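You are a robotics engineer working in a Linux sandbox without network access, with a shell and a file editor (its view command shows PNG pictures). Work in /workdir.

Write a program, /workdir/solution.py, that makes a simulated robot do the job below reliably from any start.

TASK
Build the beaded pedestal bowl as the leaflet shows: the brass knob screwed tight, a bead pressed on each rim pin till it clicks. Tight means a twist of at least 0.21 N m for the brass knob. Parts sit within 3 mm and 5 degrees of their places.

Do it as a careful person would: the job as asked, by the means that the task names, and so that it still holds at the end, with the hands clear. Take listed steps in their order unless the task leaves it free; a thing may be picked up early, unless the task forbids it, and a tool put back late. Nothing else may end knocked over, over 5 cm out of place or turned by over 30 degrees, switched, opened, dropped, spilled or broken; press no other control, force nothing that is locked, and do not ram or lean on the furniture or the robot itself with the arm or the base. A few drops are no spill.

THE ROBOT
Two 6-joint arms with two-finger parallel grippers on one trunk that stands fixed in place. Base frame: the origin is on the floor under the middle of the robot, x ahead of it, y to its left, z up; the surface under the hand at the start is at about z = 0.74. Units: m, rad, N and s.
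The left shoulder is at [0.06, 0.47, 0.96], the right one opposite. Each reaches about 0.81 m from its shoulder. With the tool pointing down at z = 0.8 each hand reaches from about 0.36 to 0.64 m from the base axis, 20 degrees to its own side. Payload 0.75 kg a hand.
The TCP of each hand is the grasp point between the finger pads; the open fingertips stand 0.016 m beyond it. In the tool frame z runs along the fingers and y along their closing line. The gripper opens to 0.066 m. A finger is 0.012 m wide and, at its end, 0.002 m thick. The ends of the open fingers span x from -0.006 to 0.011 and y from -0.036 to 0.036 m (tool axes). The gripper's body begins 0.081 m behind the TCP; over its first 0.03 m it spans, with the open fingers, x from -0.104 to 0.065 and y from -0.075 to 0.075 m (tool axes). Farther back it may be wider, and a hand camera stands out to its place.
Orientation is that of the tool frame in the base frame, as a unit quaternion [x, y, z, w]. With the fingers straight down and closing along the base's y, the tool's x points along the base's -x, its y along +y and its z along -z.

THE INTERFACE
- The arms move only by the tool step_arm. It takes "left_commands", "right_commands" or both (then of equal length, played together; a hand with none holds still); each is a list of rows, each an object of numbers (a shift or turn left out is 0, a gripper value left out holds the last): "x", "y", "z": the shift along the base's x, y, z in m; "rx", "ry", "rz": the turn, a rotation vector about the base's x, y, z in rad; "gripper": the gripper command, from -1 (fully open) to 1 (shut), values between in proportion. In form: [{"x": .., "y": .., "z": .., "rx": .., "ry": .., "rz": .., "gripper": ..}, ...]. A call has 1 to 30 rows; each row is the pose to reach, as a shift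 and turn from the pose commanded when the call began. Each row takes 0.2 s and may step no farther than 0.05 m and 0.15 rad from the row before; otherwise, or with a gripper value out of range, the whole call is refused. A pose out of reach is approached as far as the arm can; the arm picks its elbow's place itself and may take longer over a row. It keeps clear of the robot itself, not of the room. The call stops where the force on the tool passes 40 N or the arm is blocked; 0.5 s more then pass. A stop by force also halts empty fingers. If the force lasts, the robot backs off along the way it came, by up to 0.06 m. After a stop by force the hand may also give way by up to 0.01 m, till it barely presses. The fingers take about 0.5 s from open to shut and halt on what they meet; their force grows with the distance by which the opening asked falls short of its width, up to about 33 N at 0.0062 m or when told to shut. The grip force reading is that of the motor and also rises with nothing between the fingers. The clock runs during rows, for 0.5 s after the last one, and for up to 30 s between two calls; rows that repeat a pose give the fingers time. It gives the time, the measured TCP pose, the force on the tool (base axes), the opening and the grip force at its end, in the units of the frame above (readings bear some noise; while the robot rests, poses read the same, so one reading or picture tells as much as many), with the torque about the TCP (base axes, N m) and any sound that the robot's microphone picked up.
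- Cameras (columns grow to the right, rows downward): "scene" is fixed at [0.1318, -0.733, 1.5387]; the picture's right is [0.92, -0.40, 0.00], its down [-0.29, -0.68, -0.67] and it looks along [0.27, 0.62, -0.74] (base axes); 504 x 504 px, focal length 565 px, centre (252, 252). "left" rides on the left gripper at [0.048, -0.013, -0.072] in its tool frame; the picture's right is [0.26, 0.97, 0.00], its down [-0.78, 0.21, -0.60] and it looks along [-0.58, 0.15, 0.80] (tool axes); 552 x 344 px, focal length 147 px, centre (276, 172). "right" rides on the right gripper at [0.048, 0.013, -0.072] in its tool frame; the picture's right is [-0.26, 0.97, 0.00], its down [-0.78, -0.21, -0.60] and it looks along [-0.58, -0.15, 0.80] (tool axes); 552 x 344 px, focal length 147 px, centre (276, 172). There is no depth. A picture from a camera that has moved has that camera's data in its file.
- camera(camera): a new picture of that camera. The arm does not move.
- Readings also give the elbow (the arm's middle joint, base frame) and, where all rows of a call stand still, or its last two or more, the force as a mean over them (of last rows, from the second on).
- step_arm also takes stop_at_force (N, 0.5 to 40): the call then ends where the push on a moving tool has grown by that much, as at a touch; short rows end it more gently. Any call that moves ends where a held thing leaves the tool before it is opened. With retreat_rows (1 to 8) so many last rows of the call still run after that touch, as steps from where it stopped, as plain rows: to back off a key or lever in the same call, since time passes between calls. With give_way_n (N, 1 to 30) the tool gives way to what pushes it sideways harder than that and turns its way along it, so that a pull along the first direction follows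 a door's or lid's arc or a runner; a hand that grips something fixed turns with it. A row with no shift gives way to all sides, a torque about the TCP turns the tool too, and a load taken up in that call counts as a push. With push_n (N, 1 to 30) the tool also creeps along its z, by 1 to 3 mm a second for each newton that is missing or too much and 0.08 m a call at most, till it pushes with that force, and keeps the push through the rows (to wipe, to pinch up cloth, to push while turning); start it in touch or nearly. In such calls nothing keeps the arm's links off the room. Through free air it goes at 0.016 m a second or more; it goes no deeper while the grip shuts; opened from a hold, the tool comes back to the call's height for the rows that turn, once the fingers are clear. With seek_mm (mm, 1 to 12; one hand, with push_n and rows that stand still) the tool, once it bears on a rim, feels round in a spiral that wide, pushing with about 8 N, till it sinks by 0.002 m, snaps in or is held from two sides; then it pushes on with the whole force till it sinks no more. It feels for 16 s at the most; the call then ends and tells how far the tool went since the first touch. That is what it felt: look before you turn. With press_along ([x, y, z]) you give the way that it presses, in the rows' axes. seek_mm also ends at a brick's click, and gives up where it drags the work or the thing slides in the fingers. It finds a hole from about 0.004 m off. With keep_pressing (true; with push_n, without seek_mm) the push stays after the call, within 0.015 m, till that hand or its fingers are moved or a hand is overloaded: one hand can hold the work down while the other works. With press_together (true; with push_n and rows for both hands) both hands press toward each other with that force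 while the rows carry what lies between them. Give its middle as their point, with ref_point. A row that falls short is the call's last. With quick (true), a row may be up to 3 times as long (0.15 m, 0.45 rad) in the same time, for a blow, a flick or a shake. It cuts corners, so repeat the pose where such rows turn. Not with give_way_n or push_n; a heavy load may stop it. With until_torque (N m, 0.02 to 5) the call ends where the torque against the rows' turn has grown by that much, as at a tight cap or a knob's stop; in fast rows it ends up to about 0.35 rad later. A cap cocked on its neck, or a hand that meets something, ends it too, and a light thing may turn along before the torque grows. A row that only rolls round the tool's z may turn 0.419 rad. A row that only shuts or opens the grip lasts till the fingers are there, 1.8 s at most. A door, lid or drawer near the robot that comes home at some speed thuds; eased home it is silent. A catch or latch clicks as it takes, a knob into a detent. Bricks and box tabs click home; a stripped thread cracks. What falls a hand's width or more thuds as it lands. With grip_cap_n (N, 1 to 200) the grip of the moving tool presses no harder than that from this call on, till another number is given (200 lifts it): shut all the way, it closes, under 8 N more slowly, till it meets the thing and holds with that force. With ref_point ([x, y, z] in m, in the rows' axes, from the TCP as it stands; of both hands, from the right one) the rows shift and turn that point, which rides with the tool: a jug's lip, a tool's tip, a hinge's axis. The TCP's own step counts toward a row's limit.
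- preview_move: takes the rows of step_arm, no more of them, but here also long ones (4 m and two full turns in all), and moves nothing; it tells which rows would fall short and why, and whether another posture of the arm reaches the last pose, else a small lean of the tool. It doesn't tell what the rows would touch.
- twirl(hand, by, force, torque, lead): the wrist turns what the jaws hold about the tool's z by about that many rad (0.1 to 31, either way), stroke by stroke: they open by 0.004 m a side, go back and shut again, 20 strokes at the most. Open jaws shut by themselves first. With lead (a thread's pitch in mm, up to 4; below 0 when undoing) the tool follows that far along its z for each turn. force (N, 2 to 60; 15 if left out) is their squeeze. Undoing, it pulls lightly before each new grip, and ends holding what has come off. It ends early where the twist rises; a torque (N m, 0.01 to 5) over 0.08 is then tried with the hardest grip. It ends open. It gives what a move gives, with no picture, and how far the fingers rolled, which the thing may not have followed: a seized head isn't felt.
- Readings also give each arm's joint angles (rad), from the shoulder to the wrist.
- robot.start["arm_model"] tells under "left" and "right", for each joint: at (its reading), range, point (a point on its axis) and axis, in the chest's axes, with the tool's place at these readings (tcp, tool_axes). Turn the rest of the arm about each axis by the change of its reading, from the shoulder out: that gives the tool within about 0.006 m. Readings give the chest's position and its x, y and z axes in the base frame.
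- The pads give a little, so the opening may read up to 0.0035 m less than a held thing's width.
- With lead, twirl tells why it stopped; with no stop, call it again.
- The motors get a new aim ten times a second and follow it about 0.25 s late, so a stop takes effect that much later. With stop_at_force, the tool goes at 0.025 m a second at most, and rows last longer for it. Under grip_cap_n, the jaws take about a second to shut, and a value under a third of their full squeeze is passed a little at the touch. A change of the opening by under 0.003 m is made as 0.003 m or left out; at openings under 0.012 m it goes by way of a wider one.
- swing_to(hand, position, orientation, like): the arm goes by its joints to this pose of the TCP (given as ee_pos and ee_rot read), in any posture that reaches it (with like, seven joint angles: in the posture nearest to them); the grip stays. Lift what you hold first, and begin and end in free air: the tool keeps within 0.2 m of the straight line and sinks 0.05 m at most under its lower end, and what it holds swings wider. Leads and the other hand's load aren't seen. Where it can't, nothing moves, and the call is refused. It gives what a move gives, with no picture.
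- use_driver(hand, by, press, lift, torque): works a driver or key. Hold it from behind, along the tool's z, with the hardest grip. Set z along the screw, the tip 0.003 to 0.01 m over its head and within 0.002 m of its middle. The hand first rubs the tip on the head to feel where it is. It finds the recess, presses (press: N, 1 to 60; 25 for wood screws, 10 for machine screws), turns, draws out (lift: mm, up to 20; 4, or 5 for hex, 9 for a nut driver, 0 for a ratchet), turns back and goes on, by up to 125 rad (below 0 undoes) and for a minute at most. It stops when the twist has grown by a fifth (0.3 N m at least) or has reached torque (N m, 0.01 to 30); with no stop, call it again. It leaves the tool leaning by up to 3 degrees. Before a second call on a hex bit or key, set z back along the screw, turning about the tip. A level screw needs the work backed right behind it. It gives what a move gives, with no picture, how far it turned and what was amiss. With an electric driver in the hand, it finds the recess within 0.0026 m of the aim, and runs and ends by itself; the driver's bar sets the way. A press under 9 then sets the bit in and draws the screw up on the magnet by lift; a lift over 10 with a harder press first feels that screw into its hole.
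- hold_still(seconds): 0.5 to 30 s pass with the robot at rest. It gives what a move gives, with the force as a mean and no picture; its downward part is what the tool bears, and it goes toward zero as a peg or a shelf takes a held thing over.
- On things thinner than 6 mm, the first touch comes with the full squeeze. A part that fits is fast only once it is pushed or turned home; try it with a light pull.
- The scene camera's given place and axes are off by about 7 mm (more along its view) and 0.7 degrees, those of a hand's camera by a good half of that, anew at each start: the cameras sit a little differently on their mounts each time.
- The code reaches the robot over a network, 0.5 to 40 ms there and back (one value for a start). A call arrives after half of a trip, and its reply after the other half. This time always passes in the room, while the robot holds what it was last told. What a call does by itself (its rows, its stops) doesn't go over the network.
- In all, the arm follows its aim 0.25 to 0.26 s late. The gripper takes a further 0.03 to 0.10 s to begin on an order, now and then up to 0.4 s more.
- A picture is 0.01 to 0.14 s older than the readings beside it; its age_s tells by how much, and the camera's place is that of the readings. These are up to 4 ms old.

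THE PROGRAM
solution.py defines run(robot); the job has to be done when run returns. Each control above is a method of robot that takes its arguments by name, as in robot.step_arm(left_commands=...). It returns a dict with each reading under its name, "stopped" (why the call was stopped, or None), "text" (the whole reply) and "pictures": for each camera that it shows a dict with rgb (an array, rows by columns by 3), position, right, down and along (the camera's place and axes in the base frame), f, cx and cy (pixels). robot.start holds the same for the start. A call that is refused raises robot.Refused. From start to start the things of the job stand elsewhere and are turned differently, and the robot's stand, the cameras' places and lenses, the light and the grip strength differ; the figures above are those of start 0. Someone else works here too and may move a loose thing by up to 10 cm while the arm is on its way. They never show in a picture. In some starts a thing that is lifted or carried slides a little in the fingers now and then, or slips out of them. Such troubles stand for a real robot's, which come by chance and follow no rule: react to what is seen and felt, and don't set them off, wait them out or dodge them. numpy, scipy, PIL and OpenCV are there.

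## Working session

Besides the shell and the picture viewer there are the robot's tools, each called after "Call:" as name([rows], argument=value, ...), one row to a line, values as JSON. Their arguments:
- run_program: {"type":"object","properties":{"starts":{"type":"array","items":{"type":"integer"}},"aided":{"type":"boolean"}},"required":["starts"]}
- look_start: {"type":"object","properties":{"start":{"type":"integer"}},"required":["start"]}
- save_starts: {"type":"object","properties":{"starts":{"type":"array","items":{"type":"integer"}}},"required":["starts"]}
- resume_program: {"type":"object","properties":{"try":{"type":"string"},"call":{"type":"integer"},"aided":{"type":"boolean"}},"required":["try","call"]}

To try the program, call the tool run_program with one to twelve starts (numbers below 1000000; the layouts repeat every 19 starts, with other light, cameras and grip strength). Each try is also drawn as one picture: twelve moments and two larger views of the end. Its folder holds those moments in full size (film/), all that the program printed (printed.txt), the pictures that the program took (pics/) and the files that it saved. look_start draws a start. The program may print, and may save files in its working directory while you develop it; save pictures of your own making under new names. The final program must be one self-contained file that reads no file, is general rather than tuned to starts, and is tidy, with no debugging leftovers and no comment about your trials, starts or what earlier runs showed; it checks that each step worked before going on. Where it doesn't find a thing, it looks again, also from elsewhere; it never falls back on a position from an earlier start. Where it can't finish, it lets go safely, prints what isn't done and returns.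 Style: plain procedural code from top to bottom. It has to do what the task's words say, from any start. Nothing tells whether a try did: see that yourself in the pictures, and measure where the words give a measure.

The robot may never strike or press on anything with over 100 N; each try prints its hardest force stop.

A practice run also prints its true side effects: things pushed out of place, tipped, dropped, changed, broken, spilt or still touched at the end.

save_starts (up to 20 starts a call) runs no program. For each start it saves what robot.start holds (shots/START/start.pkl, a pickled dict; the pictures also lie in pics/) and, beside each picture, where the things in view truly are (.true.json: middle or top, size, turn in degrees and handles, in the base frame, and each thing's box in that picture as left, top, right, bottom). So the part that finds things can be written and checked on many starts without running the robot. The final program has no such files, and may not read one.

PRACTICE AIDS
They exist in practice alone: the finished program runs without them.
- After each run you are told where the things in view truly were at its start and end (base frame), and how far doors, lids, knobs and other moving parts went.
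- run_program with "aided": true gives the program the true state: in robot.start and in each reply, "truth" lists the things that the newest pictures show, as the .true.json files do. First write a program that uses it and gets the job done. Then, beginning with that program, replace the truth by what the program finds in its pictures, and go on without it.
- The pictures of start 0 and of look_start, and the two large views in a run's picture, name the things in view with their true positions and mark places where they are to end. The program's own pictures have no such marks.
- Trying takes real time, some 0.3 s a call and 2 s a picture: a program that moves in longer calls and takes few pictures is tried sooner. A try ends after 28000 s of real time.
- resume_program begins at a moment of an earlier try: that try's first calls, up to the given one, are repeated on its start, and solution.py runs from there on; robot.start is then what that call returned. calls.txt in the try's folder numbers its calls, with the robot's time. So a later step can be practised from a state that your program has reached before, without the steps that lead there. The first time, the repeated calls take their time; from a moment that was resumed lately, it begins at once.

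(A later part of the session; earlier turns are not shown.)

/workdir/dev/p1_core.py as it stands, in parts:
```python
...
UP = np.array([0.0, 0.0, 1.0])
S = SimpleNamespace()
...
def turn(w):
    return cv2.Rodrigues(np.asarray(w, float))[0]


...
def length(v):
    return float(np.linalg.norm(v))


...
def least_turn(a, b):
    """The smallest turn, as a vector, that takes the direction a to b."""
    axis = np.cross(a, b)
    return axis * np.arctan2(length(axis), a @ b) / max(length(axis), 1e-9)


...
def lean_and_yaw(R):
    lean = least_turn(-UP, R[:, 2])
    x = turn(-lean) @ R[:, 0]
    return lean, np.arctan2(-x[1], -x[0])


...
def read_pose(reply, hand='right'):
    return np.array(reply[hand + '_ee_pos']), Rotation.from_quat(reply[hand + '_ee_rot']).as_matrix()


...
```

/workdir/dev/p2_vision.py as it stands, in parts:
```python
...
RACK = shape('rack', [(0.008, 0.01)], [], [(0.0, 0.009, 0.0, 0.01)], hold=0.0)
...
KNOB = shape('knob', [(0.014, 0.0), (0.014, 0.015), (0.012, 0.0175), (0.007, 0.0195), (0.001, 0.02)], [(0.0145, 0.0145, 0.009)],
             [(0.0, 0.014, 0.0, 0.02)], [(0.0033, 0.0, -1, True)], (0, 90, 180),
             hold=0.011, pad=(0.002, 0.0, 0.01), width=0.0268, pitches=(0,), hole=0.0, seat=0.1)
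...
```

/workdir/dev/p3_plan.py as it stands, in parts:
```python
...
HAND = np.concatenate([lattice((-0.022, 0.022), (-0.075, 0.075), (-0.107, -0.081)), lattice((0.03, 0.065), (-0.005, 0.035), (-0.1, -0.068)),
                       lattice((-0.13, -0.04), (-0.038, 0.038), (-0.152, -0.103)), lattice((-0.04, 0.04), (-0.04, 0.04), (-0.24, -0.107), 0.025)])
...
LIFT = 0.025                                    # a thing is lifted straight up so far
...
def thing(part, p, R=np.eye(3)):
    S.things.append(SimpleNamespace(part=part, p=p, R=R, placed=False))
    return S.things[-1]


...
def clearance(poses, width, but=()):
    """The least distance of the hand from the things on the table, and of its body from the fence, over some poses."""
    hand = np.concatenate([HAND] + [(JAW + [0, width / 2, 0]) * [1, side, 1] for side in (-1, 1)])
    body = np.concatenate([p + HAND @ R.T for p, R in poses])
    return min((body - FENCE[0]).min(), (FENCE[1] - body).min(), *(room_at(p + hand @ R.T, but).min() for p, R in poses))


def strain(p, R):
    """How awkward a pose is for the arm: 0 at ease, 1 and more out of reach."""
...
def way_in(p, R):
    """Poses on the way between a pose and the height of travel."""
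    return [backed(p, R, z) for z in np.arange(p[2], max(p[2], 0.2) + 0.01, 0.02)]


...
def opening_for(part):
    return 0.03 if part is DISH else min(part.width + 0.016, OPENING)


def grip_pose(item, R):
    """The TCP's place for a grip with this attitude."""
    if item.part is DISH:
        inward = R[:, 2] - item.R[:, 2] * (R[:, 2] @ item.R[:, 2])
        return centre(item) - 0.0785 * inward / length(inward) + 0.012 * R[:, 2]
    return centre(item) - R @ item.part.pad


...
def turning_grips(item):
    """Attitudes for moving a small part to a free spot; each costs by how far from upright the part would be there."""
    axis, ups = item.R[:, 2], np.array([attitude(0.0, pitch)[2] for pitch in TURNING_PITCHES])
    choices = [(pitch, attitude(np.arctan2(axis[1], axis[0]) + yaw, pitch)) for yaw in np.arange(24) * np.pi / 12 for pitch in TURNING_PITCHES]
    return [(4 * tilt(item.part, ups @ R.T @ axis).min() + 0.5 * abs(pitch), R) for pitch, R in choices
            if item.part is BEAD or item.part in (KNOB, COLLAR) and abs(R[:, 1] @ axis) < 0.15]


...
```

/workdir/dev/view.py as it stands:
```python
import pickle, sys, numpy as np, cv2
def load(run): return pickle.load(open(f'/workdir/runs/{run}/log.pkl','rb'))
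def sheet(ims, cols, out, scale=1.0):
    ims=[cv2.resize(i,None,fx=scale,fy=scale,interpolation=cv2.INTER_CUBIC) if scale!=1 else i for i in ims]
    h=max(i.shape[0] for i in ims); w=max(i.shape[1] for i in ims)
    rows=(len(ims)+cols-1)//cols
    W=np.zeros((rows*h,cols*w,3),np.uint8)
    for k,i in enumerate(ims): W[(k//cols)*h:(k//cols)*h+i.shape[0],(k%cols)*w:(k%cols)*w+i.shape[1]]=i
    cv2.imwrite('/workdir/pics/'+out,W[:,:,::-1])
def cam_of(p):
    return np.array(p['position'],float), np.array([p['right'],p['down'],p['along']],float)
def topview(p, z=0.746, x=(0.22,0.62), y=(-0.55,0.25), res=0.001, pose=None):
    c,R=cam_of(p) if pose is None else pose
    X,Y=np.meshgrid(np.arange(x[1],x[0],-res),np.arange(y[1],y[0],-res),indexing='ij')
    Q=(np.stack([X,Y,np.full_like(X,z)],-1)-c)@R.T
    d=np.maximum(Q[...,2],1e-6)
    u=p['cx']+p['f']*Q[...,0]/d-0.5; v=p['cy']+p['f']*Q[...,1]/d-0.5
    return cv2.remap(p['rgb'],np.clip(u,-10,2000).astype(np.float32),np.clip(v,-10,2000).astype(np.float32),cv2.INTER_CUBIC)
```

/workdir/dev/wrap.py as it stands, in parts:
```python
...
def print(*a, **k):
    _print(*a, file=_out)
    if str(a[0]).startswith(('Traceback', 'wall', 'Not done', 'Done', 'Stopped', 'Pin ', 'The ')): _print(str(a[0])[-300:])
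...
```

```bash
cd /workdir; cat dev/p5_*.py; cat dev/wrap.py dev/inject.py dev/plan.txt
```

```text
# ---------------------------------------------------------------- handling

STROKE, THREAD = 2.4, 0.001                     # the wrist's roll to either side, the thread's pitch
SNUG, TIGHT, AMPLE = 0.14, 0.275, 0.31          # torques: that ends a stroke, that will do, that ends the tightening
KNOB_PROUD, BEAD_PROUD = 0.005, 0.007           # a loose knob stands so far over its seat, a loose bead's top over its pin
FINGER_END, DISH_WALL = np.array([0.003, 0.0, 0.016]), 0.535


def grip(item, R):
    """Pick a thing up; it is looked at again just before the jaws shut. False where it is not there or not caught."""
    part = item.part
    travel(grip_pose(item, R) - 0.04 * R[:, 2], R, opening_for(part))
    if not confirm(item, look(learn=True)):
        return False
    move((grip_pose(item, R), R), step=0.012)
    if not confirm(item, look()):
        return False
    settle(grip_pose(item, R), within=0.0007)
    set_jaws(0.0)
    if abs(S.width - part.width) > 0.003:
        set_jaws(opening_for(part))
        return False
    p, axes = S.R.T @ (item.p - S.p), S.R.T @ item.R
    if part is DISH:   # its wall settles along the fingers
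        slant = least_turn(axes[:, 2], -UP)
        tip = turn(slant * (1 - DISH_WALL / length(slant)))
        p, axes = tip @ p, tip @ axes
    else:              # the jaws centre it
        p[1] = -part.hold * axes[1, 2]
    S.carried, S.held = item, (p, axes)
    move((S.p + (1.6 if part is DISH else 1.0) * LIFT * UP, R), step=0.012)
    see_held(look())
    return True


def let_go():
    item, S.carried = S.carried, None
    item.p, item.R = held()
    set_jaws(opening_for(item.part))


def set_aside():
    """Put the load down on a free spot. How it comes to lie has to be seen afresh."""
    item, pose = S.carried, plan_rest()
    if pose is None:
        raise Trouble('there is no free spot for the ' + item.part.name)
    travel(pose[0] + LIFT * UP, pose[1])
    look()
    move((pose[0] + 0.006 * UP, pose[1]), step=0.006)
    move((pose[0] - 0.001 * UP, pose[1]), step=0.002, free=False)
    let_go()
    forget(item)


def fetch(part):
    """Pick up a part of this kind. One that has tumbled or lies in a tight place is first moved to a free spot."""
    for _ in range(10):
        item = find(part)
        R = plan_grip(item, working_grips(item))
        ready = R is not None
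        R = R if ready else plan_grip(item, turning_grips(item))
        if R is None:
            raise Trouble('there is no way to grip the ' + part.name)
        if not grip(item, R):
            forget(item)
        elif ready:
            return item
        else:
            set_aside()
    raise Trouble('the %s could not be picked up' % part.name)


def fell_into_place(item, seat):
    """After a slip: is the part on its rod or pin?"""
    if length((item.p - seat)[:2]) > 0.02:
        return False
    item.p, item.R, item.placed = seat, turn(yaw_of(item.R) * UP), True
    return any(confirm(item, view) for view in views_round(centre(item), 0.04 + item.part.radius))


def bring(part, put_on, seat):
    """Fetch a part and put it on; seat() gives its place. After a miss or a slip, begin with it anew."""
    for _ in range(4):
        try:
            item = fetch(part)
            if put_on(item):
                break
            set_aside()
        except Dropped:
            item, S.carried = S.carried, None
            item.p, item.R = held()
            print('The %s slipped out of the fingers.' % part.name)
            note(S.robot.hold_still(seconds=3))
            if fell_into_place(item, seat()):
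                break
            forget(item)
    else:
        raise Trouble('the %s would not go on' % part.name)
    item.p, item.R, item.placed = seat(), turn(yaw_of(item.R) * UP), True
    return item


def thread_on(tip, height, depth):
    """From just above, lower the held part's hole (at that height of its axis) over a tip. True where it went on."""
    hole = S.held[0] + height * S.held[1][:, 2]
    settle(tip, hole, 0.0004, slack=1.0)
    for _ in range(2):
        sink(fine_step(hole, tip - depth * UP)[1])
        if (S.p + S.R @ hole)[2] < tip[2] - 0.55 * depth:
            return True
    return False


def lower_onto(tip, R, height, depth):
    """Bring the held part's hole down over the rod or a pin; tip() gives its end. After a miss, try round about."""
    for attempt in range(6):
        aside = 0.0012 * (attempt > 1) * np.array([np.cos(2.4 * attempt), np.sin(2.4 * attempt), 0.0])
        if attempt % 3 == 0:
            check_stack(R)
            travel(*tool_for(tip() + 0.018 * UP, R))
        see_held(look())
        move(tool_for(tip() + 0.005 * UP, R, height), step=0.005)
        view = look()
        see_held(view)
        if S.dish:
            see_stack(view)
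        if thread_on(tip() + aside, height, depth):
            return True
        move(tool_for(tip() + 0.018 * UP, R, height), free=False)
    return False


def on_axis(z):
    return at_height(S.plinth.p, z)


def slide_down_rod(item):
    """Slide the held part down the rod, turned as the plinth is, and let go once it is seen on its seat."""
    part = item.part
    R = tool_for(S.p, turn(-wrap(12 * yaw_of(held()[1])) / 12 * UP) @ S.R)[1]
    if not lower_onto(lambda: on_axis(ROD_TOP), R, part.hole, 0.007):
        return False
    p, R = tool_for(on_axis(part.seat), R)
    move((p + 0.006 * UP, R), step=0.005, free=False)
    move((p - 0.002 * UP, R), step=0.002, free=False)
    see_held(look())
    if held()[0][2] > part.seat + 0.008:
        move((p + (ROD_TOP - part.seat + 0.01) * UP, R), step=0.008, free=False)
        return False
    let_go()
    return True


def stack(part):
    item = bring(part, slide_down_rod, lambda: on_axis(part.seat))
    if part is DISH:
        S.dish = item


def bearing_down(turns):
    """Aims that turn the gripped knob about the rod and bear down on it, so that the plinth stays put."""
    yaw, q, lead, aims = lean_and_yaw(S.R)[1], S.q, lead_for(-7 * UP), []
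    for by in turns:
        R = attitude(yaw - by)
        q = joints_for(true_tool, at_height(S.plinth.p - R @ KNOB.pad, S.p[2]), R, q)
        aims.append(q + S.sag + lead)
    return aims


def stroke():
    """Turn the knob as far as the wrist goes. True where it came snug on the way."""
    by = STROKE - S.q[5]
    aims = bearing_down(np.linspace(0.0, by, int(by / 0.12) + 2))
    play(aims[:1])
    play(aims[1:], until_torque=SNUG)
    return 'torque' in (S.reply['stopped'] or '')


def tighten(felt):
    """Turn on in small steps, each felt at rest. Gives the torque that the knob has borne twice so far."""
    play(bearing_down([0.0]))
    for _ in range(14):
        play([S.aim + [0.0, 0.0, 0.0, 0.0, 0.0, 0.04]])
        felt.append(S.reply['right_wrist_torque'][2])
        if sorted(felt)[-2] > AMPLE:
            break
    return np.mean(sorted(felt)[-2:])


def grip_knob_anew(item, R):
    """Let go, turn the wrist back and grip again, clear of the dish's floor."""
    for _ in range(3):
        set_jaws(opening_for(KNOB))
        play([joints_for(true_tool, S.p + 0.006 * UP, S.R, S.q) + S.sag])
        play([np.r_[S.aim[:5], -STROKE]])
        settle(grip_pose(item, R) + 0.001 * UP, slack=0.001)
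        set_jaws(0.0)
        if abs(S.width - KNOB.width) < 0.003:
            return
    raise Trouble('the knob is not between the fingers')


def screw_down():
    """Run the knob down its thread in strokes, then tighten it till it withstands the twist."""
    R = attitude(heading(S.plinth.p) + STROKE)
    item = bring(KNOB, lambda _: lower_onto(lambda: on_axis(ROD_TOP), R, 0.0, 0.007), lambda: on_axis(KNOB.seat + KNOB_PROUD))
    if not S.carried:
        travel(grip_pose(item, R) + 0.01 * UP, R, opening_for(KNOB))
        look(learn=True)
        grip_knob_anew(item, R)
    S.carried, felt, torques = None, [0.0], []
    for _ in range(16):
        start, snug = S.q[5], stroke()
        item.p = on_axis(max(item.p[2] - THREAD * (S.q[5] - start) / (2 * np.pi), KNOB.seat))
        grip_knob_anew(item, R)
        if snug:
            torques.append(tighten(felt))
            if torques[-1] > (TIGHT if len(torques) < 4 else 0.24):
                set_jaws(opening_for(KNOB))
                return
    set_jaws(opening_for(KNOB))
    raise Trouble('the knob did not come tight')


def pin_at(k, z=PIN_TOP):
    return pin_points(S.dish.p, S.dish.R, z)[k]


def plan_pin(k):
    """The best attitude for setting the held bead on a pin."""
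    best, least, upright = None, np.inf, tool_for(pin_at(k), S.R)[1]
    for a in np.arange(24) * np.pi / 12:
        R = turn(a * UP) @ upright
        p = pin_at(k, PIN_FOOT) - R @ S.held[0]
        room = clearance([(p, R), (p + 0.015 * UP, R)], opening_for(BEAD), [S.carried, S.dish])
        cost = max(strain(p, R), strain(p + 0.045 * UP, R)) + 100 * max(0.008 - room, 0.0) + 0.1 * abs(wrap(a))
        if cost < least:
            best, least = R, cost
    return best


def set_on_pin(k):
    on = lower_onto(lambda: pin_at(k), plan_pin(k), 0.0, 0.011)
    if on:
        let_go()
    return on


def plan_press(top):
    """The attitude for pressing on a bead: the fingers' ends level, the camera on the side of the dish."""
    choices = [(attitude(heading(top) - hand * np.pi / 2, 0.0, hand * lean), lean) for hand in (1, -1) for lean in (0.0, 0.12, 0.25, 0.35)]
    return min(choices, key=lambda c: strain(top + 0.035 * UP - c[0] @ FINGER_END, c[0]) + 1.5 * c[1] + c[0][:, 0] @ (top - S.dish.p))[0]


def press_bead(k):
    """Press on the bead with the shut fingers, harder and harder till it clicks. A lean inward keeps the bowl from tipping."""
    R, clicks = plan_press(pin_at(k) + BEAD_PROUD * UP), S.clicks
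    travel(pin_at(k) + (BEAD_PROUD + 0.012) * UP - R @ FINGER_END, R, 0.0)
    see_stack(look(learn=True))
    top, inward = pin_at(k) + BEAD_PROUD * UP, at_height(S.dish.p - pin_at(k), 0.0) / PIN_RING
    settle(top, FINGER_END, 0.0008, slack=1.0)
    sink(fine_step(FINGER_END, top - 0.002 * UP)[1])
    for force in range(5, 38, 4):
        end = S.p + S.R @ FINGER_END
        if S.clicks > clicks or S.reply['stopped'] or end[2] < top[2] - 0.0055:
            break
        q = joints_for(true_tool, at_height(top, end[2]) - S.R @ FINGER_END, S.R, S.q)
        play([q + S.sag + lead_for(force * (0.1 * inward - UP))] * 2)
    move((S.p + 0.02 * UP, S.R), free=False)


def fit_bead(k):
    """Set a bead on a pin and press it till it clicks. Without a click, see whether it is there and try again."""
    clicks = S.clicks
    for _ in range(4):
        if k not in S.beads:
            S.beads[k] = bring(BEAD, lambda _: set_on_pin(k), lambda: pin_at(k, BEAD_SEAT))
        if S.clicks == clicks:
            press_bead(k)
        if S.clicks > clicks:
            return
        if not any(confirm(S.beads[k], view) for view in views_round(centre(S.beads[k]), 0.05)):
            forget(S.beads.pop(k))
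    raise Trouble('the bead did not click')


def withdraw():
    """Put down what the hand holds and take it clear of the work."""
    mishaps = suppress(Dropped, Trouble, S.robot.Refused)
    if S.carried:
        with mishaps:
            set_aside()
    if S.carried:
        let_go()
    with mishaps:
        travel(np.array([-0.05, -0.2, 0.25]), attitude(0.0), OPENING)


def run(robot):
    quarters_first = (0, 3, 6, 9, 1, 2, 4, 5, 7, 8, 10, 11)
    undone = ['foot', 'collar', 'dish', 'knob'] + ['bead %d' % (k + 1) for k in quarters_first]
    begin(robot)
    try:
        park_left_arm()
        find_mat()
        take_stock(survey())
        S.plinth, *_ = [find(part) for part in (PLINTH, DISH, FOOT)]
        S.plinth.placed = True
        checkpoint('stock')
        for part in (FOOT, COLLAR, DISH):
            stack(part)
            undone.remove(part.name)
        checkpoint('dish')
        screw_down()
        undone.remove('knob')
        checkpoint('knob')
        for k in quarters_first[:NBEADS]:
            try:
                fit_bead(k)
                undone.remove('bead %d' % (k + 1))
            except Trouble as trouble:
                print('Pin %d: %s.' % (k + 1, trouble))
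                withdraw()
            checkpoint('bead%d' % k)
    except (Trouble, robot.Refused) as trouble:
        print('Stopped: %s.' % trouble)
    withdraw()
    print('Not done: ' + ', '.join(undone) if undone else 'Done.')


# ---- development wrapper (not part of the final program) ----
import pickle as _pickle, time as _time, traceback as _tb
_inner_run = run
_out = open('trace.txt', 'w', buffering=1); _print = print
def print(*a, **k):
    _print(*a, file=_out)
    if str(a[0]).startswith(('Traceback', 'wall', 'Not done', 'Done', 'Stopped', 'Pin ', 'The ')): _print(str(a[0])[-300:])
class _Spy:
    def __init__(self, robot):
        self._r = robot; self.Refused = robot.Refused; self.start = robot.start
        self.log = [dict(call='start', args={}, reply=self._plain(robot.start))]
    def _plain(self, r):
        d = {k: v for k, v in r.items() if k != 'pictures'}
        d['pictures'] = {c: dict(p) for c, p in r.get('pictures', {}).items()}
        return d
    def __getattr__(self, name):
        f = getattr(self._r, name)
        def call(**kw):
            try:
                r = f(**kw)
            except self._r.Refused as e:
                self.log.append(dict(call=name, args=kw, refused=str(e))); raise
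            self.log.append(dict(call=name, args=kw, reply=self._plain(r)))
            return r
        return call
NBEADS = 12
def run(robot):
    global SPY
    t0 = _time.time()
    SPY = _Spy(robot)
    try:
        _inner_run(SPY)
    except Exception:
        print(_tb.format_exc())
    finally:
        _pickle.dump(SPY.log, open('log.pkl', 'wb')); print('wall %.0f cpu %.0f' % (_time.time() - t0, _time.process_time()))

def checkpoint(name):
    _pickle.dump({k: v for k, v in vars(S).items() if k != 'robot'}, open('state_%s.pkl' % name, 'wb'))
    print('CHECKPOINT', name, 'call', len(SPY.log) - 1 + getattr(S, 'calls0', 0))
def restore(robot, run, name, calls0):
    vars(S).update(_pickle.load(open('/workdir/runs/%s/state_%s.pkl' % (run, name), 'rb')))
    S.robot = robot; S.calls0 = calls0; S.exact = getattr(S, 'exact', True)
    for t in getattr(S, 'things', []): t.part = globals()[t.part.name.upper()]
    np.set_printoptions(suppress=True, linewidth=200, precision=2)
def say(tag, p=None, R=None):
    r = S.reply
    print(tag, 'p', np.round(S.p * 1000, 1), '' if p is None else 'miss ' + str(np.round(gap(S.p, S.R, p, R) * 1000, 1)), 'w %.1f' % (S.width * 1000), 'F', r['right_force'], 'bend', np.round(S.bend * 1000, 1), r['stopped'] or '', r.get('sound', ''), '#%d' % (len(SPY.log) - 1))
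def tell(tag, f):
    print(tag, 'p', np.round(f.p * 1000, 1), 'rot', np.round(np.degrees(turn_of(f.R)), 1), 'swell %.2f out %.2f ring %.2f pins %.2f n %d' % (f.swell, f.outline, f.ring, f.pins, f.count), 'doubt', np.round(f.doubt[:6] * 1000, 1))

np.set_printoptions(suppress=True, linewidth=200, precision=2)
def _n(): return '#%d' % (len(SPY.log) - 1)
def _trace(name, show):
    if name not in globals(): return
    f = globals()[name]
    def g(*a, **k):
        r = f(*a, **k)
        print(name, show(r, *a, **k), _n())
        return r
    globals()[name] = g
_fit = fit_part; _last = [None]
def fit_part(*a, **k):
    _last[0] = _fit(*a, **k); return _last[0]
def _lf():
    f = _last[0]; return 'p %s tilt %s sw %.2f out %.2f ring %.2f pins %.2f n %d' % (np.round(f.p * 1000, 1), np.round(np.degrees(f.R[:2, 2]), 1), f.swell, f.outline, f.ring, f.pins, f.count)
def _arm(): return 'tcp %s w %.1f F %s %s' % (np.round(S.p * 1000, 1), S.width * 1000, S.reply['right_force'], 'STOP' if S.reply['stopped'] else '')
_trace('confirm', lambda r, item, *a, **k: '%s %s %s' % (item.part.name, r, _lf()))
_trace('see_held', lambda r, *a, **k: 'True held %s tilt %s' % (np.round(S.held[0] * 1000, 1), np.round(np.degrees(held()[1][:2, 2]), 1)) + ' last ' + _lf()[_lf().index('sw'):])
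_trace('plan_grip', lambda r, item, *a, **k: '%s %s' % (item.part.name, None if r is None else 'lean %s yaw %.0f' % (np.round(np.degrees(lean_and_yaw(r)[0][:2])), np.degrees(lean_and_yaw(r)[1]))))
_trace('settle', lambda r, t, point=np.zeros(3), *a, **k: 'miss %s step %s %s' % (np.round((S.p + S.R @ point - t) * 1000, 1), np.round(fine_step(point, t)[FINE] * 1000, 1), _arm()))
_trace('thread_on', lambda r, tip, h, *a: '%s hole %s %s' % (r, np.round((held()[0] + h * held()[1][:, 2] - tip) * 1000, 1), _arm()))
_trace('take_stock', lambda r, *a: ' '.join('%s%s' % (t.part.name, np.round(t.p * 1000).astype(int)) for t in S.things if t.part is not RACK))
_trace('search', lambda r, part: r and '%s centre %s axis %s' % (part.name, np.round(centre(r) * 1000, 1), r.R[:, 2]))
_trace('places_round', lambda r, part, spot: '%s %s -> %s' % (part.name, np.round(spot * 1000), [np.round(p * 1000).astype(int).tolist() for p in r[:5]]))
_trace('fit_any_way', lambda f, views, part, p: None if f is None else '%d views centre %s axis %s sw %.2f out %.2f ring %.2f pins %.2f n %d' % (len(views), np.round((f.p + part.hold * f.R[:, 2]) * 1000, 1), f.R[:, 2], f.swell, f.outline, f.ring, f.pins, f.count))
_trace('plan_rest', lambda r: None if r is None else 'tcp %s lean %s tilt %.0f' % (np.round(r[0] * 1000), np.round(np.degrees(lean_and_yaw(r[1])[0][:2])), np.degrees(tilt(S.carried.part, (r[1] @ S.held[1])[2, 2]))))
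_trace('fell_into_place', lambda r, item, seat: '%s %s' % (r, np.round(item.p * 1000)))
_trace('slide_down_rod', lambda r, item: '%s %s off %s' % (r, item.part.name, np.round((item.p - on_axis(item.part.seat)) * 1000, 1)))
_trace('let_go', lambda r, *a, **k: _arm())
_trace('tighten', lambda r, felt: '%.2f %s %s' % (r, felt[-14:], _arm()))
_trace('stroke', lambda r, *a, **k: '%s q6 %.2f T %s %s' % (r, S.q[5], S.reply['right_wrist_torque'], _arm()))
_trace('see_stack', lambda r, *a, **k: '%s yaw %.1f %s' % (r, np.degrees(turn_of(_last[0].R)[2]), _lf()))
_trace('press_bead', lambda r, k: 'pin %d t %.0f' % (k, S.reply['time']))
_trace('plan_pin', lambda r, k: 'pin %d lean %s yaw %.0f' % (k, np.round(np.degrees(lean_and_yaw(r)[0][:2])), np.degrees(lean_and_yaw(r)[1])))
_note = note
def note(reply):
    _note(reply)
    if reply.get('stopped') or 'heard' in reply: print('   !!', reply.get('stopped'), reply.get('heard'), _arm(), _n())
def truth(tag='', names=('plinth', 'dish', 'knob')):
    r = S.robot.camera(camera='scene')
    print('   ', tag, ' | '.join('%s %s y%s t%s' % (t['name'].split()[-1], np.round(np.array(t['centre']) * 1000).astype(int), t['yaw'], t['tilt']) for t in r.get('truth', []) if t['name'].split()[-1] in names))

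# ---- development: injected troubles ----
import os as _os
_START = int(_os.getcwd().split('start')[-1]); _rng = np.random.default_rng(_START)
PLAN = eval(open('/workdir/dev/plan.txt').read()).get(_START, {})
NBEADS = PLAN.get('n', 1)
_drops = list(PLAN.get('drops', []))     # (part name, which call after the grip, share of the rows)
_count = [0]
_getattr = _Spy.__getattr__
def _spy_getattr(self, name):
    f = _getattr(self, name)
    if name != 'step_arm': return f
    def call(**kw):
        if not S.carried: _count[0] = 0
        elif _drops and _drops[0][0] == S.carried.part.name and S.width > 0.003:
            _count[0] += 1
            if _count[0] > _drops[0][1]:
                rows = kw['right_commands']; k = max(1, int(_drops.pop(0)[2] * len(rows)))
                rows = [dict(r) for r in rows[:k + 1]]; rows[-1]['gripper'] = jaws(S.carried.part.width + 0.008)
                if len(rows) > 2: rows[-2]['gripper'] = rows[-1]['gripper']
                f(right_commands=rows); r = dict(f(right_commands=[dict(gripper=1.0)])); r['stopped'] = 'injected slip'
                print('INJ drop', S.carried.part.name, 'tcp base', r['right_ee_pos']); _count[0] = 0
                return r
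        return f(**kw)
    return call
_Spy.__getattr__ = _spy_getattr
_checkpoint = checkpoint
def checkpoint(name):
    _checkpoint(name)
    if name == 'stock':
        for pname, to in PLAN.get('moves', []):
            part = globals()[pname.upper()]; item = fetch(part); old = S.things.index(item) if False else None
            was = [t for t in _stock if t[0] is item][0]
            R = S.R; p = tool_for(np.array(to), R)
            travel(p[0] + 0.02 * UP, p[1]); look(); move((p[0] - 0.001 * UP, p[1]), step=0.003, free=False); let_go()
            travel(at_height(S.p, 0.2), S.R); item.p, item.R = was[1], was[2]
            print('INJ moved', pname, to)
_take = take_stock
def take_stock(views):
    global _stock
    _take(views); _stock = [(t, t.p, t.R) for t in S.things]
{1: dict(n=1, drops=[('knob',1,0.9),('bead',2,0.8)]),
 2: dict(n=1, moves=[('knob',(-0.035,0.02,0.0))], drops=[('bead',1,0.5)]),
 9: dict(n=1, drops=[('dish',1,0.7),('knob',2,0.6)]),
 5: dict(n=2, drops=[('knob',2,0.3),('bead',1,0.9)]),
 11: dict(n=2, moves=[('knob',(-0.046,0.014,0.0))], drops=[('bead',4,0.9)]),
 3: dict(n=3, drops=[('bead',1,0.3),('bead',1,0.6),('bead',3,0.5)]),
}
```

```bash
cd /workdir; cat dev/t13.py; cat dev/e18.py; cat dev/rp.py; cat dev/sum.py; ls runs | tail -20
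```

```text
from rp import *
import re,collections
out,S.arm=pickle.load(open('/workdir/runs/037_start6/prev.pkl','rb')); S.origin=np.array([0.4,-0.15,0.745]); S.theta=np.zeros(18); S.bend=np.zeros(6)
print(collections.Counter(re.sub(r'[-\d.]+','#',t).split(';')[0][-60:] for *_,t in out))
rows=[]
for p,R,q,t in out:
    if 'body' not in t and 'every' not in t: continue
    P=p+S.origin; w=P-0.2*R[:,2]; H=P+HAND@R.T
    el=np.array([0.06,-0.47,0.96])+0.303*np.array([np.sin(q[1]+0.196)*np.cos(q[0]),np.sin(q[1]+0.196)*np.sin(q[0]),np.cos(q[1]+0.196)])
    fa=np.linspace(el,w,10)
    rows.append(('body' in t,np.hypot(*w[:2]),np.hypot(*H[:,:2].T).min(),np.hypot(*fa[:,:2].T).min(),H[:,0].min(),*q,*P,strain(p,R)))
A=np.array(rows,float); bad=A[:,0]>0
print('n',len(A),'bad',bad.sum(),'bad with strain<1',(bad&(A[:,-1]<1)).sum())
print('wrist_r hand_r fore_r hand_x  q..   P  strain')
B=A[bad]; print(B[np.argsort(-B[:,2])][:28,1:])
for name,c in (('wrist',1),('hand',2),('fore',3)):
    print(name,[(th,int((bad&(A[:,c]>th)&(A[:,-1]<1)).sum()),int((~bad&(A[:,c]<th)&(A[:,-1]<1)).sum())) for th in (0.12,0.14,0.16,0.18,0.2,0.22,0.24,0.26)])


def run(robot):
    import pickle
    begin(robot); park_left_arm()
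    swing(np.array([0.0, -0.05, 0.2]), attitude(0.7))
    rng = np.random.default_rng(1); out = []
    p0, R0, _ = nominal_tool(S.aim)
    while len(out) < 450:
        p = rng.uniform([-0.22, -0.42, 0.02], [0.0, 0.35, 0.24]); toward = heading(p)
        lean = rng.uniform(-0.65, 0.65, 2) * rng.uniform(0, 1) ** 0.5
        R = turn(np.r_[lean, 0]) @ attitude(toward + rng.uniform(-2.6, 2.6))
        q = joints_for(true_tool, p, R, np.array([toward, 0.3, 1.5, 0.0, 1.2, wrap(toward - lean_and_yaw(R)[1])]))
        if length(gap(p, R, *true_tool(q)[:2])) > 0.001 or abs(q[5]) > 2.8 or q[4] < 0.2 or q[1] < -0.6: continue
        rows = [as_row(gap(*nominal_tool(S.aim + (q - S.aim) * s)[:2], p0, R0)) for s in np.arange(1, 9) / 8]
        try: t = robot.preview_move(right_commands=rows)['text']
        except robot.Refused as e: t = 'REFUSED ' + str(e)
        out.append((p, R, q, t))
    pickle.dump((out, S.arm), open('prev.pkl', 'wb'))
    for o in out[:4]: print(o[3][:300])
"""Offline replay: rebuild calibrated views from a log."""
import sys, glob; sys.path.insert(0,'/workdir/dev')
from view import load, sheet, pickle, topview
for _f in sorted(glob.glob('/workdir/dev/p[1-9]_*.py')): exec(compile(open(_f).read(),_f,'exec'))
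np.set_printoptions(linewidth=200,suppress=True,precision=2)
def views_of(run, learn=lambda i,n,w: n<13 or w>0.05):
    L=load(run)
    class Fake:
        start=L[0]['reply']
        def camera(self,camera): return self.cur
    F=Fake(); begin(F); out={}
    for i,e in enumerate(L[1:],1):
        if 'reply' not in e: continue
        if e['call']!='camera':
            if 'right_ee_pos' in e['reply']: note(e['reply'])
        elif e['args']['camera']=='right':
            F.cur=e['reply']
            if not S.fixes:
                pic=F.cur['pictures']['right']; fix=grid_pose(pic,*camera_on(S.p,S.R),(0.008,0.08)); sh=np.arange(-6,7)
                if fix is None: continue
                v=cell_votes(pic,fix.c,fix.R,sh); a,b=np.unravel_index(v.argmax(),v.shape); fix.c[:2]+=PITCH*sh[[a,b]]
                S.fixes.append((S.q,fix,np.diag(1/np.array([0.001]*3+[0.003]*3)**2))); calibrate()
            out[i]=look(learn(i,len(out),S.width))
    return out
def draw(view,items,size=400,gain=1.3,full=False):
    """items: (part,p,R)"""
    pts=[]
    for part,p,R in items:
        pts.append(outline(view,part,p,R)[0])
        if part is DISH: pts+= [pin_points(p,R,z) for z in (PIN_FOOT,PIN_TOP)]
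    uv=project(view,np.concatenate(pts)) if pts else np.zeros((0,2))
    if full: s=size/552; o=np.zeros(2); sz=(size,int(344*s))
    else:
        w=np.clip(uv,0,[552,344]); lo,hi=w.min(0),w.max(0); s=size/max((hi-lo).max()*1.3,20); o=(lo+hi)/2-size/2/s; sz=(size,size)
    M=np.array([[s,0,-s*(o[0]-.5)-.5],[0,s,-s*(o[1]-.5)-.5]])
    im=(255*(view.rgb/255.)**(1/gain)).astype(np.uint8); im=cv2.warpAffine(im,M,sz,flags=cv2.INTER_CUBIC)
    m=cv2.warpAffine(view.clear,M,sz)>0.5; e=m^(cv2.erode(m.astype(np.uint8),np.ones((3,3),np.uint8))>0); im[e]=(255,0,255)
    for u in (uv-o)*s:
        if abs(u).max()<5000: cv2.circle(im,(int(u[0]),int(u[1])),1,(255,0,0),-1)
    return im
TRUE=dict(plinth=(.05,0,0),foot=(-.085,.125,0),collar=(-.1,.03,0),knob=(-.1,-.05,0),dish=(.05,.255,0))
import sys,re,glob,numpy as np
def nums(s): return np.array([float(x) for x in s.split()])
for f in sorted(glob.glob('/workdir/runs/%s_*/trace.txt'%sys.argv[1])):
    print('==',f.split('/')[-2]); part='';H=[];T=[];out=[]
    def flush():
        if H:
            h=np.array(H); d=np.abs(h-h[0]).max(0)
            if len(sys.argv)>2 or d.max()>0.8 or len(T)>1 or not ok: out.append('%s d%s %s%s'%(part,np.round(d,1),' '.join(T),'' if ok else ' SEEFAIL'))
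    ok=True
    for l in open(f):
        if l.startswith('plan_grip'): flush(); part=l.split()[1]; H=[];T=[];ok=True
        if l.startswith('see_held'):
            H.append(nums(re.search(r'held \[(.*?)\]',l).group(1))); ok&=l.split()[1]=='True'
        if l.startswith('thread_on'): T.append(l.split()[1][0]+re.sub(r'\s+',' ',re.search(r'hole (\[.*?\])',l).group(1)))
        if l.startswith(('search','places_round','fit_any','plan_rest','fell_','The ','Pin ','Stopped','Traceback','Not done','<run','INJ','    NOW','slide_down_rod False')) or l.startswith('confirm') and 'False' in l or '!!' in l and 'torque grew' not in l and 'None snap' not in l: flush(); H=[]; out.append(l.strip()[:230])
    flush()
    txt=open(f).read()
    print('\n'.join('  '+o for o in out)); print('  snaps',[float(x) for x in re.findall(r'None snap.*, ([-\d.]+)\]',txt)],'withstands',re.findall(r'tighten ([\d.]+)',txt),re.findall(r'wall \d+',txt))
031_start15
031_start16
031_start17
031_start9
032_start1
032_start2
032_start9
033_start1
033_start2
033_start5
033_start9
034_start1
034_start11
034_start2
034_start3
034_start5
034_start9
035_start1
036_start2
037_start6
```

```bash
cd /workdir/dev; cat > t14.py <<'E'
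from rp import *
import re,collections
out,S.arm=pickle.load(open('/workdir/runs/037_start6/prev.pkl','rb')); S.origin=np.array([0.4,-0.15,0.745]); S.theta=np.zeros(18); S.bend=np.zeros(6)
rows=[]
for p,R,q,t in out:
    if 'body' not in t and 'every' not in t: continue
    P=p+S.origin; w=P-0.2*R[:,2]; H=P+HAND@R.T
    rows.append(('body' in t,np.hypot(*w[:2]),w[0],H[:,0].min(),q[0],q[1],q[2],*P,strain(p,R)))
A=np.array(rows,float); bad=A[:,0]>0; ok=A[:,-1]<1
print(len(A),bad.sum(),(bad&ok).sum())
for name,m in (('wr<.25',A[:,1]<.25),('q1>1.2',A[:,4]>1.2),('x<.235',A[:,7]<.235),('wr|x',(A[:,1]<.25)|(A[:,7]<.235)),('wr.26|x.25',(A[:,1]<.26)|(A[:,7]<.25)),('all',(A[:,1]<.25)|(A[:,7]<.235)|(A[:,4]>1.2))):
    print(name,'bad left',(bad&ok&~m).sum(),'good lost',(~bad&ok&m).sum(),'of',(~bad&ok).sum())
m=(A[:,1]<.25)|(A[:,7]<.235)|(A[:,4]>1.2)
print(A[bad&ok&~m][:,1:])
# envelope of the normal runs
for run in ('031_start9','031_start10','031_start12','031_start13','031_start15','031_start16','031_start17'):
    L=load(run); r=[]
    for e in L[3:]:
        if 'reply' in e and 'right_ee_pos' in e['reply']:
            P,R=read_pose(e['reply']); w=P-0.2*R[:,2]; r.append((np.hypot(*w[:2]),P[0],e['reply']['right_joint angles'][0]))
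    r=np.array(r); print(run,r.min(0),r.max(0), 'mat', [k for k in L[0]['reply'] if 'chest' in k][:0])
E
python t14.py
```

```text
443 35 24
wr<.25 bad left 14 good lost 34 of 363
q1>1.2 bad left 12 good lost 35 of 363
x<.235 bad left 2 good lost 59 of 363
wr|x bad left 1 good lost 75 of 363
wr.26|x.25 bad left 0 good lost 94 of 363
all bad left 1 good lost 81 of 363
[[ 0.29  0.21  0.11  1.06  0.24  2.29  0.25 -0.22  0.79  0.23]]
031_start9 [ 0.3   0.3  -0.28] [0.7  0.53 1.07] mat []
031_start10 [ 0.31  0.3  -0.25] [0.73 0.57 1.04] mat []
031_start12 [ 0.31  0.3  -0.27] [0.73 0.54 1.05] mat []
031_start13 [ 0.29  0.3  -0.22] [0.72 0.53 1.09] mat []
031_start15 [ 0.31  0.3  -0.27] [0.7  0.54 1.06] mat []
031_start16 [ 0.3  0.3 -0.3] [0.71 0.58 1.06] mat []
031_start17 [ 0.3   0.3  -0.23] [0.7  0.57 1.08] mat []
```

```bash
cd /workdir/dev; cat > t15.py <<'E'
from rp import *
import re,collections
out,S.arm=pickle.load(open('/workdir/runs/037_start6/prev.pkl','rb')); S.origin=np.array([0.4,-0.15,0.745]); S.theta=np.zeros(18); S.bend=np.zeros(6)
print([t for *_,t in out if 'body' in t][:2]); print([t for *_,t in out if 'every' in t][:1])
rows=[]
for p,R,q,t in out:
    if 'body' not in t and 'every' not in t: continue
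    P=p+S.origin; w=P-0.2*R[:,2]; H=P+HAND@R.T
    if P[0]<0.26 and P[2]<0.88: rows.append(('body' in t,*P,*w,H[:,0].min(),np.hypot(*H[:,:2].T).min(),*q[:3]))
A=np.array(rows,float); np.set_printoptions(precision=3)
print(A[np.argsort(A[:,2])])
E
python t15.py; grep -h -i "moved\|pushed" /workdir/runs/03[01]_*/printed.txt | head -20; ls /workdir/runs/031_start9
```

```text
["right hand would fall short: row 8 (row 8: the arm would meet the robot's body; short by 0.004 m and 0.017 rad; no clear posture reaches the last pose from here; it does with the tool turned by [-0.157, 0.209, -0.052] rad about the base axes)", "right hand would fall short: row 8 (row 8: the arm would meet the robot's body; short by 0.03 m and 0.105 rad; no clear posture reaches the last pose from here; it does with the tool turned by [-0.017, 0.524, -0.052] rad about the base axes)"]
['every row is in reach']
[[ 1.     0.188 -0.563 ... -0.463 -0.41   2.784]
 [ 1.     0.187 -0.561 ... -0.089 -0.6    2.934]
 [ 0.     0.249 -0.549 ... -0.393  0.02   2.702]
 ...
 [ 1.     0.235  0.061 ...  1.344  0.779  1.254]
 [ 1.     0.233  0.116 ...  1.299  0.981  0.934]
 [ 1.     0.251  0.187 ...  1.372  1.202  0.597]]
calls.txt
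film
film.png
log.pkl
pics
printed.txt
solution.py
state_bead0.pkl
state_bead1.pkl
state_bead10.pkl
state_bead11.pkl
state_bead2.pkl
state_bead3.pkl
state_bead4.pkl
state_bead5.pkl
state_bead6.pkl
state_bead7.pkl
state_bead8.pkl
state_bead9.pkl
state_dish.pkl
state_knob.pkl
state_stock.pkl
trace.txt
```

```bash
cd /workdir/dev; sed -i 's/np.set_printoptions(precision=3)/np.set_printoptions(precision=3,threshold=100000)/; s/P\[0\]<0.26 and P\[2\]<0.88/P[0]<0.25 and P[2]<0.85/' t15.py; python t15.py | tail -n +3; cd ..; grep -h "search\|^take_stock" runs/03[01]_*/trace.txt | cut -c1-150 | grep search
```

```text
[[ 1.     0.188 -0.563  0.846  0.188 -0.534  1.044  0.122  0.501 -0.463 -0.41   2.784]
 [ 0.     0.249 -0.549  0.786  0.233 -0.542  0.985  0.166  0.496 -0.393  0.02   2.702]
 [ 1.     0.196 -0.517  0.785  0.198 -0.548  0.982  0.132  0.491 -0.513 -0.031  2.803]
 [ 1.     0.188 -0.499  0.811  0.239 -0.61   0.97   0.087  0.521 -0.663  0.172  2.567]
 [ 1.     0.22  -0.49   0.792  0.256 -0.449  0.984  0.139  0.45   0.108  0.047  2.671]
 [ 0.     0.238 -0.422  0.789  0.26  -0.367  0.98   0.175  0.402  0.476  0.123  2.572]
 [ 0.     0.238 -0.422  0.846  0.235 -0.394  1.044  0.16   0.407  0.407 -0.232  2.637]
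 [ 1.     0.204 -0.414  0.827  0.168 -0.377  1.021  0.043  0.32   0.711 -0.303  2.823]
 [ 1.     0.219 -0.413  0.809  0.232 -0.513  0.982  0.146  0.443 -0.245  0.017  2.738]
 [ 0.     0.236 -0.411  0.846  0.284 -0.45   1.036  0.179  0.431  0.088 -0.096  2.535]
 [ 0.     0.242 -0.395  0.798  0.262 -0.36   0.994  0.172  0.344  0.498  0.074  2.553]
 [ 1.     0.206 -0.388  0.778  0.165 -0.462  0.959  0.101  0.385  0.08   0.047  2.99 ]
 [ 0.     0.231 -0.382  0.776  0.239 -0.386  0.976  0.173  0.375  0.44   0.087  2.67 ]
 [ 0.     0.246 -0.367  0.839  0.207 -0.365  1.035  0.092  0.291  0.623 -0.231  2.682]
 [ 0.     0.238 -0.348  0.786  0.268 -0.396  0.978  0.173  0.378  0.341  0.123  2.589]
 [ 0.     0.198 -0.329  0.821  0.188 -0.348  1.02   0.124  0.311  0.762 -0.178  2.712]
 [ 0.     0.228 -0.316  0.793  0.256 -0.312  0.991  0.109  0.281  0.678  0.138  2.474]
 [ 1.     0.203 -0.295  0.812  0.259 -0.192  0.974  0.151  0.201  0.95   0.377  2.139]
 [ 1.     0.207 -0.276  0.825  0.29  -0.384  0.971  0.17   0.344  0.358  0.199  2.502]
 [ 0.     0.245 -0.272  0.802  0.329 -0.177  0.957  0.209  0.286  0.829  0.54   1.906]
 [ 1.     0.195 -0.267  0.791  0.118 -0.231  0.972  0.058  0.206  1.333  0.197  2.501]
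 [ 1.     0.219 -0.265  0.766  0.213 -0.245  0.965  0.14   0.211  0.975  0.272  2.406]
 [ 0.     0.224 -0.261  0.79   0.271 -0.275  0.984  0.169  0.295  0.746  0.238  2.344]
 [ 0.     0.223 -0.248  0.835  0.252 -0.159  1.012  0.158  0.238  1.019  0.331  2.028]
 [ 1.     0.189 -0.237  0.787  0.164 -0.229  0.986  0.098  0.229  1.163  0.178  2.438]
 [ 1.     0.204 -0.227  0.789  0.229 -0.236  0.987  0.137  0.252  0.946  0.228  2.339]
 [ 1.     0.247 -0.221  0.794  0.207 -0.208  0.99   0.11   0.172  1.058  0.244  2.294]
 [ 1.     0.193 -0.214  0.798  0.165 -0.212  0.996  0.101  0.189  1.185  0.178  2.375]
 [ 1.     0.229 -0.204  0.818  0.196 -0.238  1.012  0.136  0.243  1.04   0.101  2.402]
 [ 1.     0.186 -0.203  0.783  0.153 -0.209  0.98   0.029  0.188  1.227  0.229  2.384]
 [ 1.     0.204 -0.203  0.772  0.225 -0.153  0.965  0.135  0.214  1.09   0.436  2.077]
 [ 0.     0.209 -0.198  0.844  0.231 -0.207  1.042  0.145  0.221  0.995  0.128  2.209]
 [ 1.     0.197 -0.194  0.812  0.198 -0.112  0.994  0.131  0.168  1.202  0.418  1.959]
 [ 0.     0.219 -0.193  0.848  0.154 -0.138  1.029  0.094  0.111  1.294  0.241  2.098]
 [ 0.     0.228 -0.161  0.784  0.21  -0.18   0.982  0.084  0.156  1.093  0.325  2.195]
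 [ 1.     0.186 -0.143  0.798  0.183 -0.116  0.996  0.048  0.135  1.237  0.391  1.999]
 [ 1.     0.195 -0.13   0.843  0.201 -0.054  1.028  0.119  0.124  1.245  0.483  1.69 ]
 [ 1.     0.218 -0.116  0.766  0.207 -0.157  0.961  0.075  0.162  1.131  0.423  2.122]
 [ 1.     0.193 -0.104  0.82   0.278 -0.049  0.993  0.16   0.168  1.094  0.646  1.533]
 [ 1.     0.183 -0.079  0.836  0.131 -0.031  1.023  0.07   0.07   1.41   0.507  1.669]
 [ 0.     0.237 -0.053  0.849  0.253  0.025  1.032  0.145  0.163  1.2    0.761  1.166]
 [ 1.     0.203 -0.024  0.81   0.203 -0.101  0.995  0.138  0.141  1.2    0.445  1.905]
 [ 0.     0.212 -0.018  0.826  0.163  0.021  1.016  0.103  0.103  1.364  0.687  1.365]
 [ 1.     0.196 -0.007  0.778  0.208 -0.008  0.977  0.067  0.067  1.261  0.707  1.477]
 [ 1.     0.207 -0.005  0.806  0.145  0.02   0.995  0.079  0.084  1.399  0.709  1.405]
 [ 0.     0.227  0.015  0.8    0.184  0.075  0.986  0.063  0.074  1.347  0.938  0.986]
 [ 0.     0.214  0.018  0.827  0.296  0.003  1.009  0.137  0.138  1.108  0.786  1.203]
 [ 1.     0.197  0.026  0.803  0.155  0.045  0.998  0.099  0.115  1.387  0.787  1.241]
 [ 1.     0.235  0.061  0.808  0.177  0.038  0.998  0.118  0.131  1.344  0.779  1.254]
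 [ 1.     0.233  0.116  0.782  0.212  0.074  0.976  0.144  0.162  1.299  0.981  0.934]]
```

```bash
cd /workdir; tail -12 runs/034_start9/trace.txt | cut -c1-220; ls runs/034_start9 runs/034_start1; grep -n "search\|plan_grip" runs/034_start1/trace.txt | cut -c1-200
```

```text
INJ drop knob tcp base [0.4247, -0.1851, 0.9584]
   !! injected slip None tcp [ 23.3 -40.3 210.2] w 0.0 F [-4.9, -4.5, -2.4] STOP #157
The knob slipped out of the fingers.
fell_into_place False [ 26. -40. 190.] #158
places_round knob [ 26. -40.   0.] -> [[-35, -50, 0]] #168
fit_any_way 3 views centre [-38.2 -52.8  14.4] axis [-0.99 -0.14  0.02] sw -0.48 out 1.00 ring nan pins nan n 162 #178
search knob centre [-38.2 -52.8  14.4] axis [-0.99 -0.14  0.02] #178
plan_grip knob None #178
plan_grip knob None #178
Stopped: there is no way to grip the knob.
Not done: knob, bead 1, bead 4, bead 7, bead 10, bead 2, bead 3, bead 5, bead 6, bead 8, bead 9, bead 11, bead 12
wall 327 cpu 34
runs/034_start1:
calls.txt
film
film.png
log.pkl
pics
printed.txt
solution.py
state_bead0.pkl
state_dish.pkl
state_knob.pkl
state_stock.pkl
trace.txt

runs/034_start9:
calls.txt
film
film.png
log.pkl
pics
printed.txt
solution.py
state_dish.pkl
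state_stock.pkl
trace.txt
3:plan_grip foot lean [-0.  0.] yaw 60 #25
17:plan_grip collar lean [ 0. -0.] yaw 55 #49
31:plan_grip dish lean [32. -8.] yaw -15 #76
46:plan_grip knob lean [-0. -0.] yaw 168 #102
60:search knob centre [-33.  -66.1  11.4] axis [0.   0.05 1.  ] #158
61:plan_grip knob None #158
62:plan_grip knob lean [-10. -34.] yaw 164 #158
71:search knob centre [-54.5 147.5  11.2] axis [0.03 0.01 1.  ] #196
72:plan_grip knob lean [-1.  1.] yaw -167 #196
103:plan_grip bead lean [11. 14.] yaw -38 #319
115:search bead centre [  29.2 -107.7   10.4] axis [0.   0.02 1.  ] #351
116:plan_grip bead None #351
117:plan_grip bead lean [30. 18.] yaw -60 #351
126:search bead centre [-54.7 145.6  10.2] axis [ 0.01 -0.    1.  ] #392
127:plan_grip bead lean [ -0. -17.] yaw -2 #392
150:search bead centre [ 73.5 -17.1 110.9] axis [ 0.97  0.24 -0.01] #450
151:plan_grip bead None #450
152:plan_grip bead None #450
```

```bash
cd /workdir/dev; cat > t16.py <<'E'
from rp import *
import time
def rest(run,name):
    vars(S).update(pickle.load(open('/workdir/runs/%s/state_%s.pkl'%(run,name),'rb')))
    for t in S.things: t.part=globals()[t.part.name.upper()]
def lying(part,c,axis):
    axis=np.array(axis,float); axis/=length(axis); R=turn(least_turn(UP,axis)); return thing(part,np.array(c)/1000-part.hold*axis,R)
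if __name__=='__main__':
    rest('034_start9','dish'); S.things=[t for t in S.things if t.part is not KNOB]
    print([(t.part.name,np.round(t.p*1000)) for t in S.things if t.part is not RACK][:5])
    item=lying(KNOB,(-38.2,-52.8,14.4),(-.99,-.14,.02))
    for cost,R in turning_grips(item):
        p=grip_pose(item,R); print('%.2f'%cost,np.round(np.degrees(lean_and_yaw(R)[0][:2])),round(np.degrees(lean_and_yaw(R)[1])),'strain %.2f %.2f'%(strain(p,R),strain(*way_in(p,R)[-1])),'room %.1f'%(1000*clearance(way_in(p,R)+way_in(p+LIFT*UP,R),opening_for(KNOB),[item])),'%.1f'%(1000*clearance([(p,R)],opening_for(KNOB),[item])))
E
python t16.py
```

```text
[('plinth', array([50.,  0.,  0.])), ('foot', array([50.,  0., 18.])), ('collar', array([50.,  0., 70.])), ('bead', array([ -20., -296.,   10.])), ('bead', array([ -90., -297.,   10.]))]
0.92 [  5. -35.] -172 strain 1.38 0.33 room 8.9 16.9
1.53 [  4. -25.] -172 strain 0.83 0.00 room -0.9 5.5
2.15 [  2. -15.] -172 strain 0.62 0.00 room -7.6 -6.1
2.76 [ 1. -5.] -172 strain 0.20 0.00 room -7.6 -6.0
3.45 [-1.  5.] -172 strain 0.22 0.17 room -9.8 -9.8
4.24 [-2. 15.] -172 strain 0.47 0.35 room -8.8 -8.3
5.03 [-4. 25.] -172 strain 0.61 0.41 room -8.9 -8.0
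5.81 [-5. 35.] -172 strain 0.67 2.00 room -8.7 -7.6
6.60 [-6. 45.] -172 strain 0.68 2.00 room -13.0 -13.0
6.51 [-5. 35.] 8 strain 0.00 2.00 room -12.9 -12.9
5.72 [-4. 25.] 8 strain 0.00 0.23 room -9.1 -8.8
4.94 [-2. 15.] 8 strain 0.00 0.00 room -9.4 -9.0
4.15 [-1.  5.] 8 strain 0.00 0.00 room -8.1 -7.8
3.45 [ 1. -5.] 8 strain 0.18 0.00 room -7.9 -7.7
2.84 [  2. -15.] 8 strain 0.60 0.00 room -7.9 -7.8
2.23 [  4. -25.] 8 strain 0.83 0.00 room -7.5 -7.5
1.62 [  5. -35.] 8 strain 1.35 0.33 room -2.6 -2.6
1.01 [  6. -45.] 8 strain 1.77 0.59 room 9.5 11.0
```

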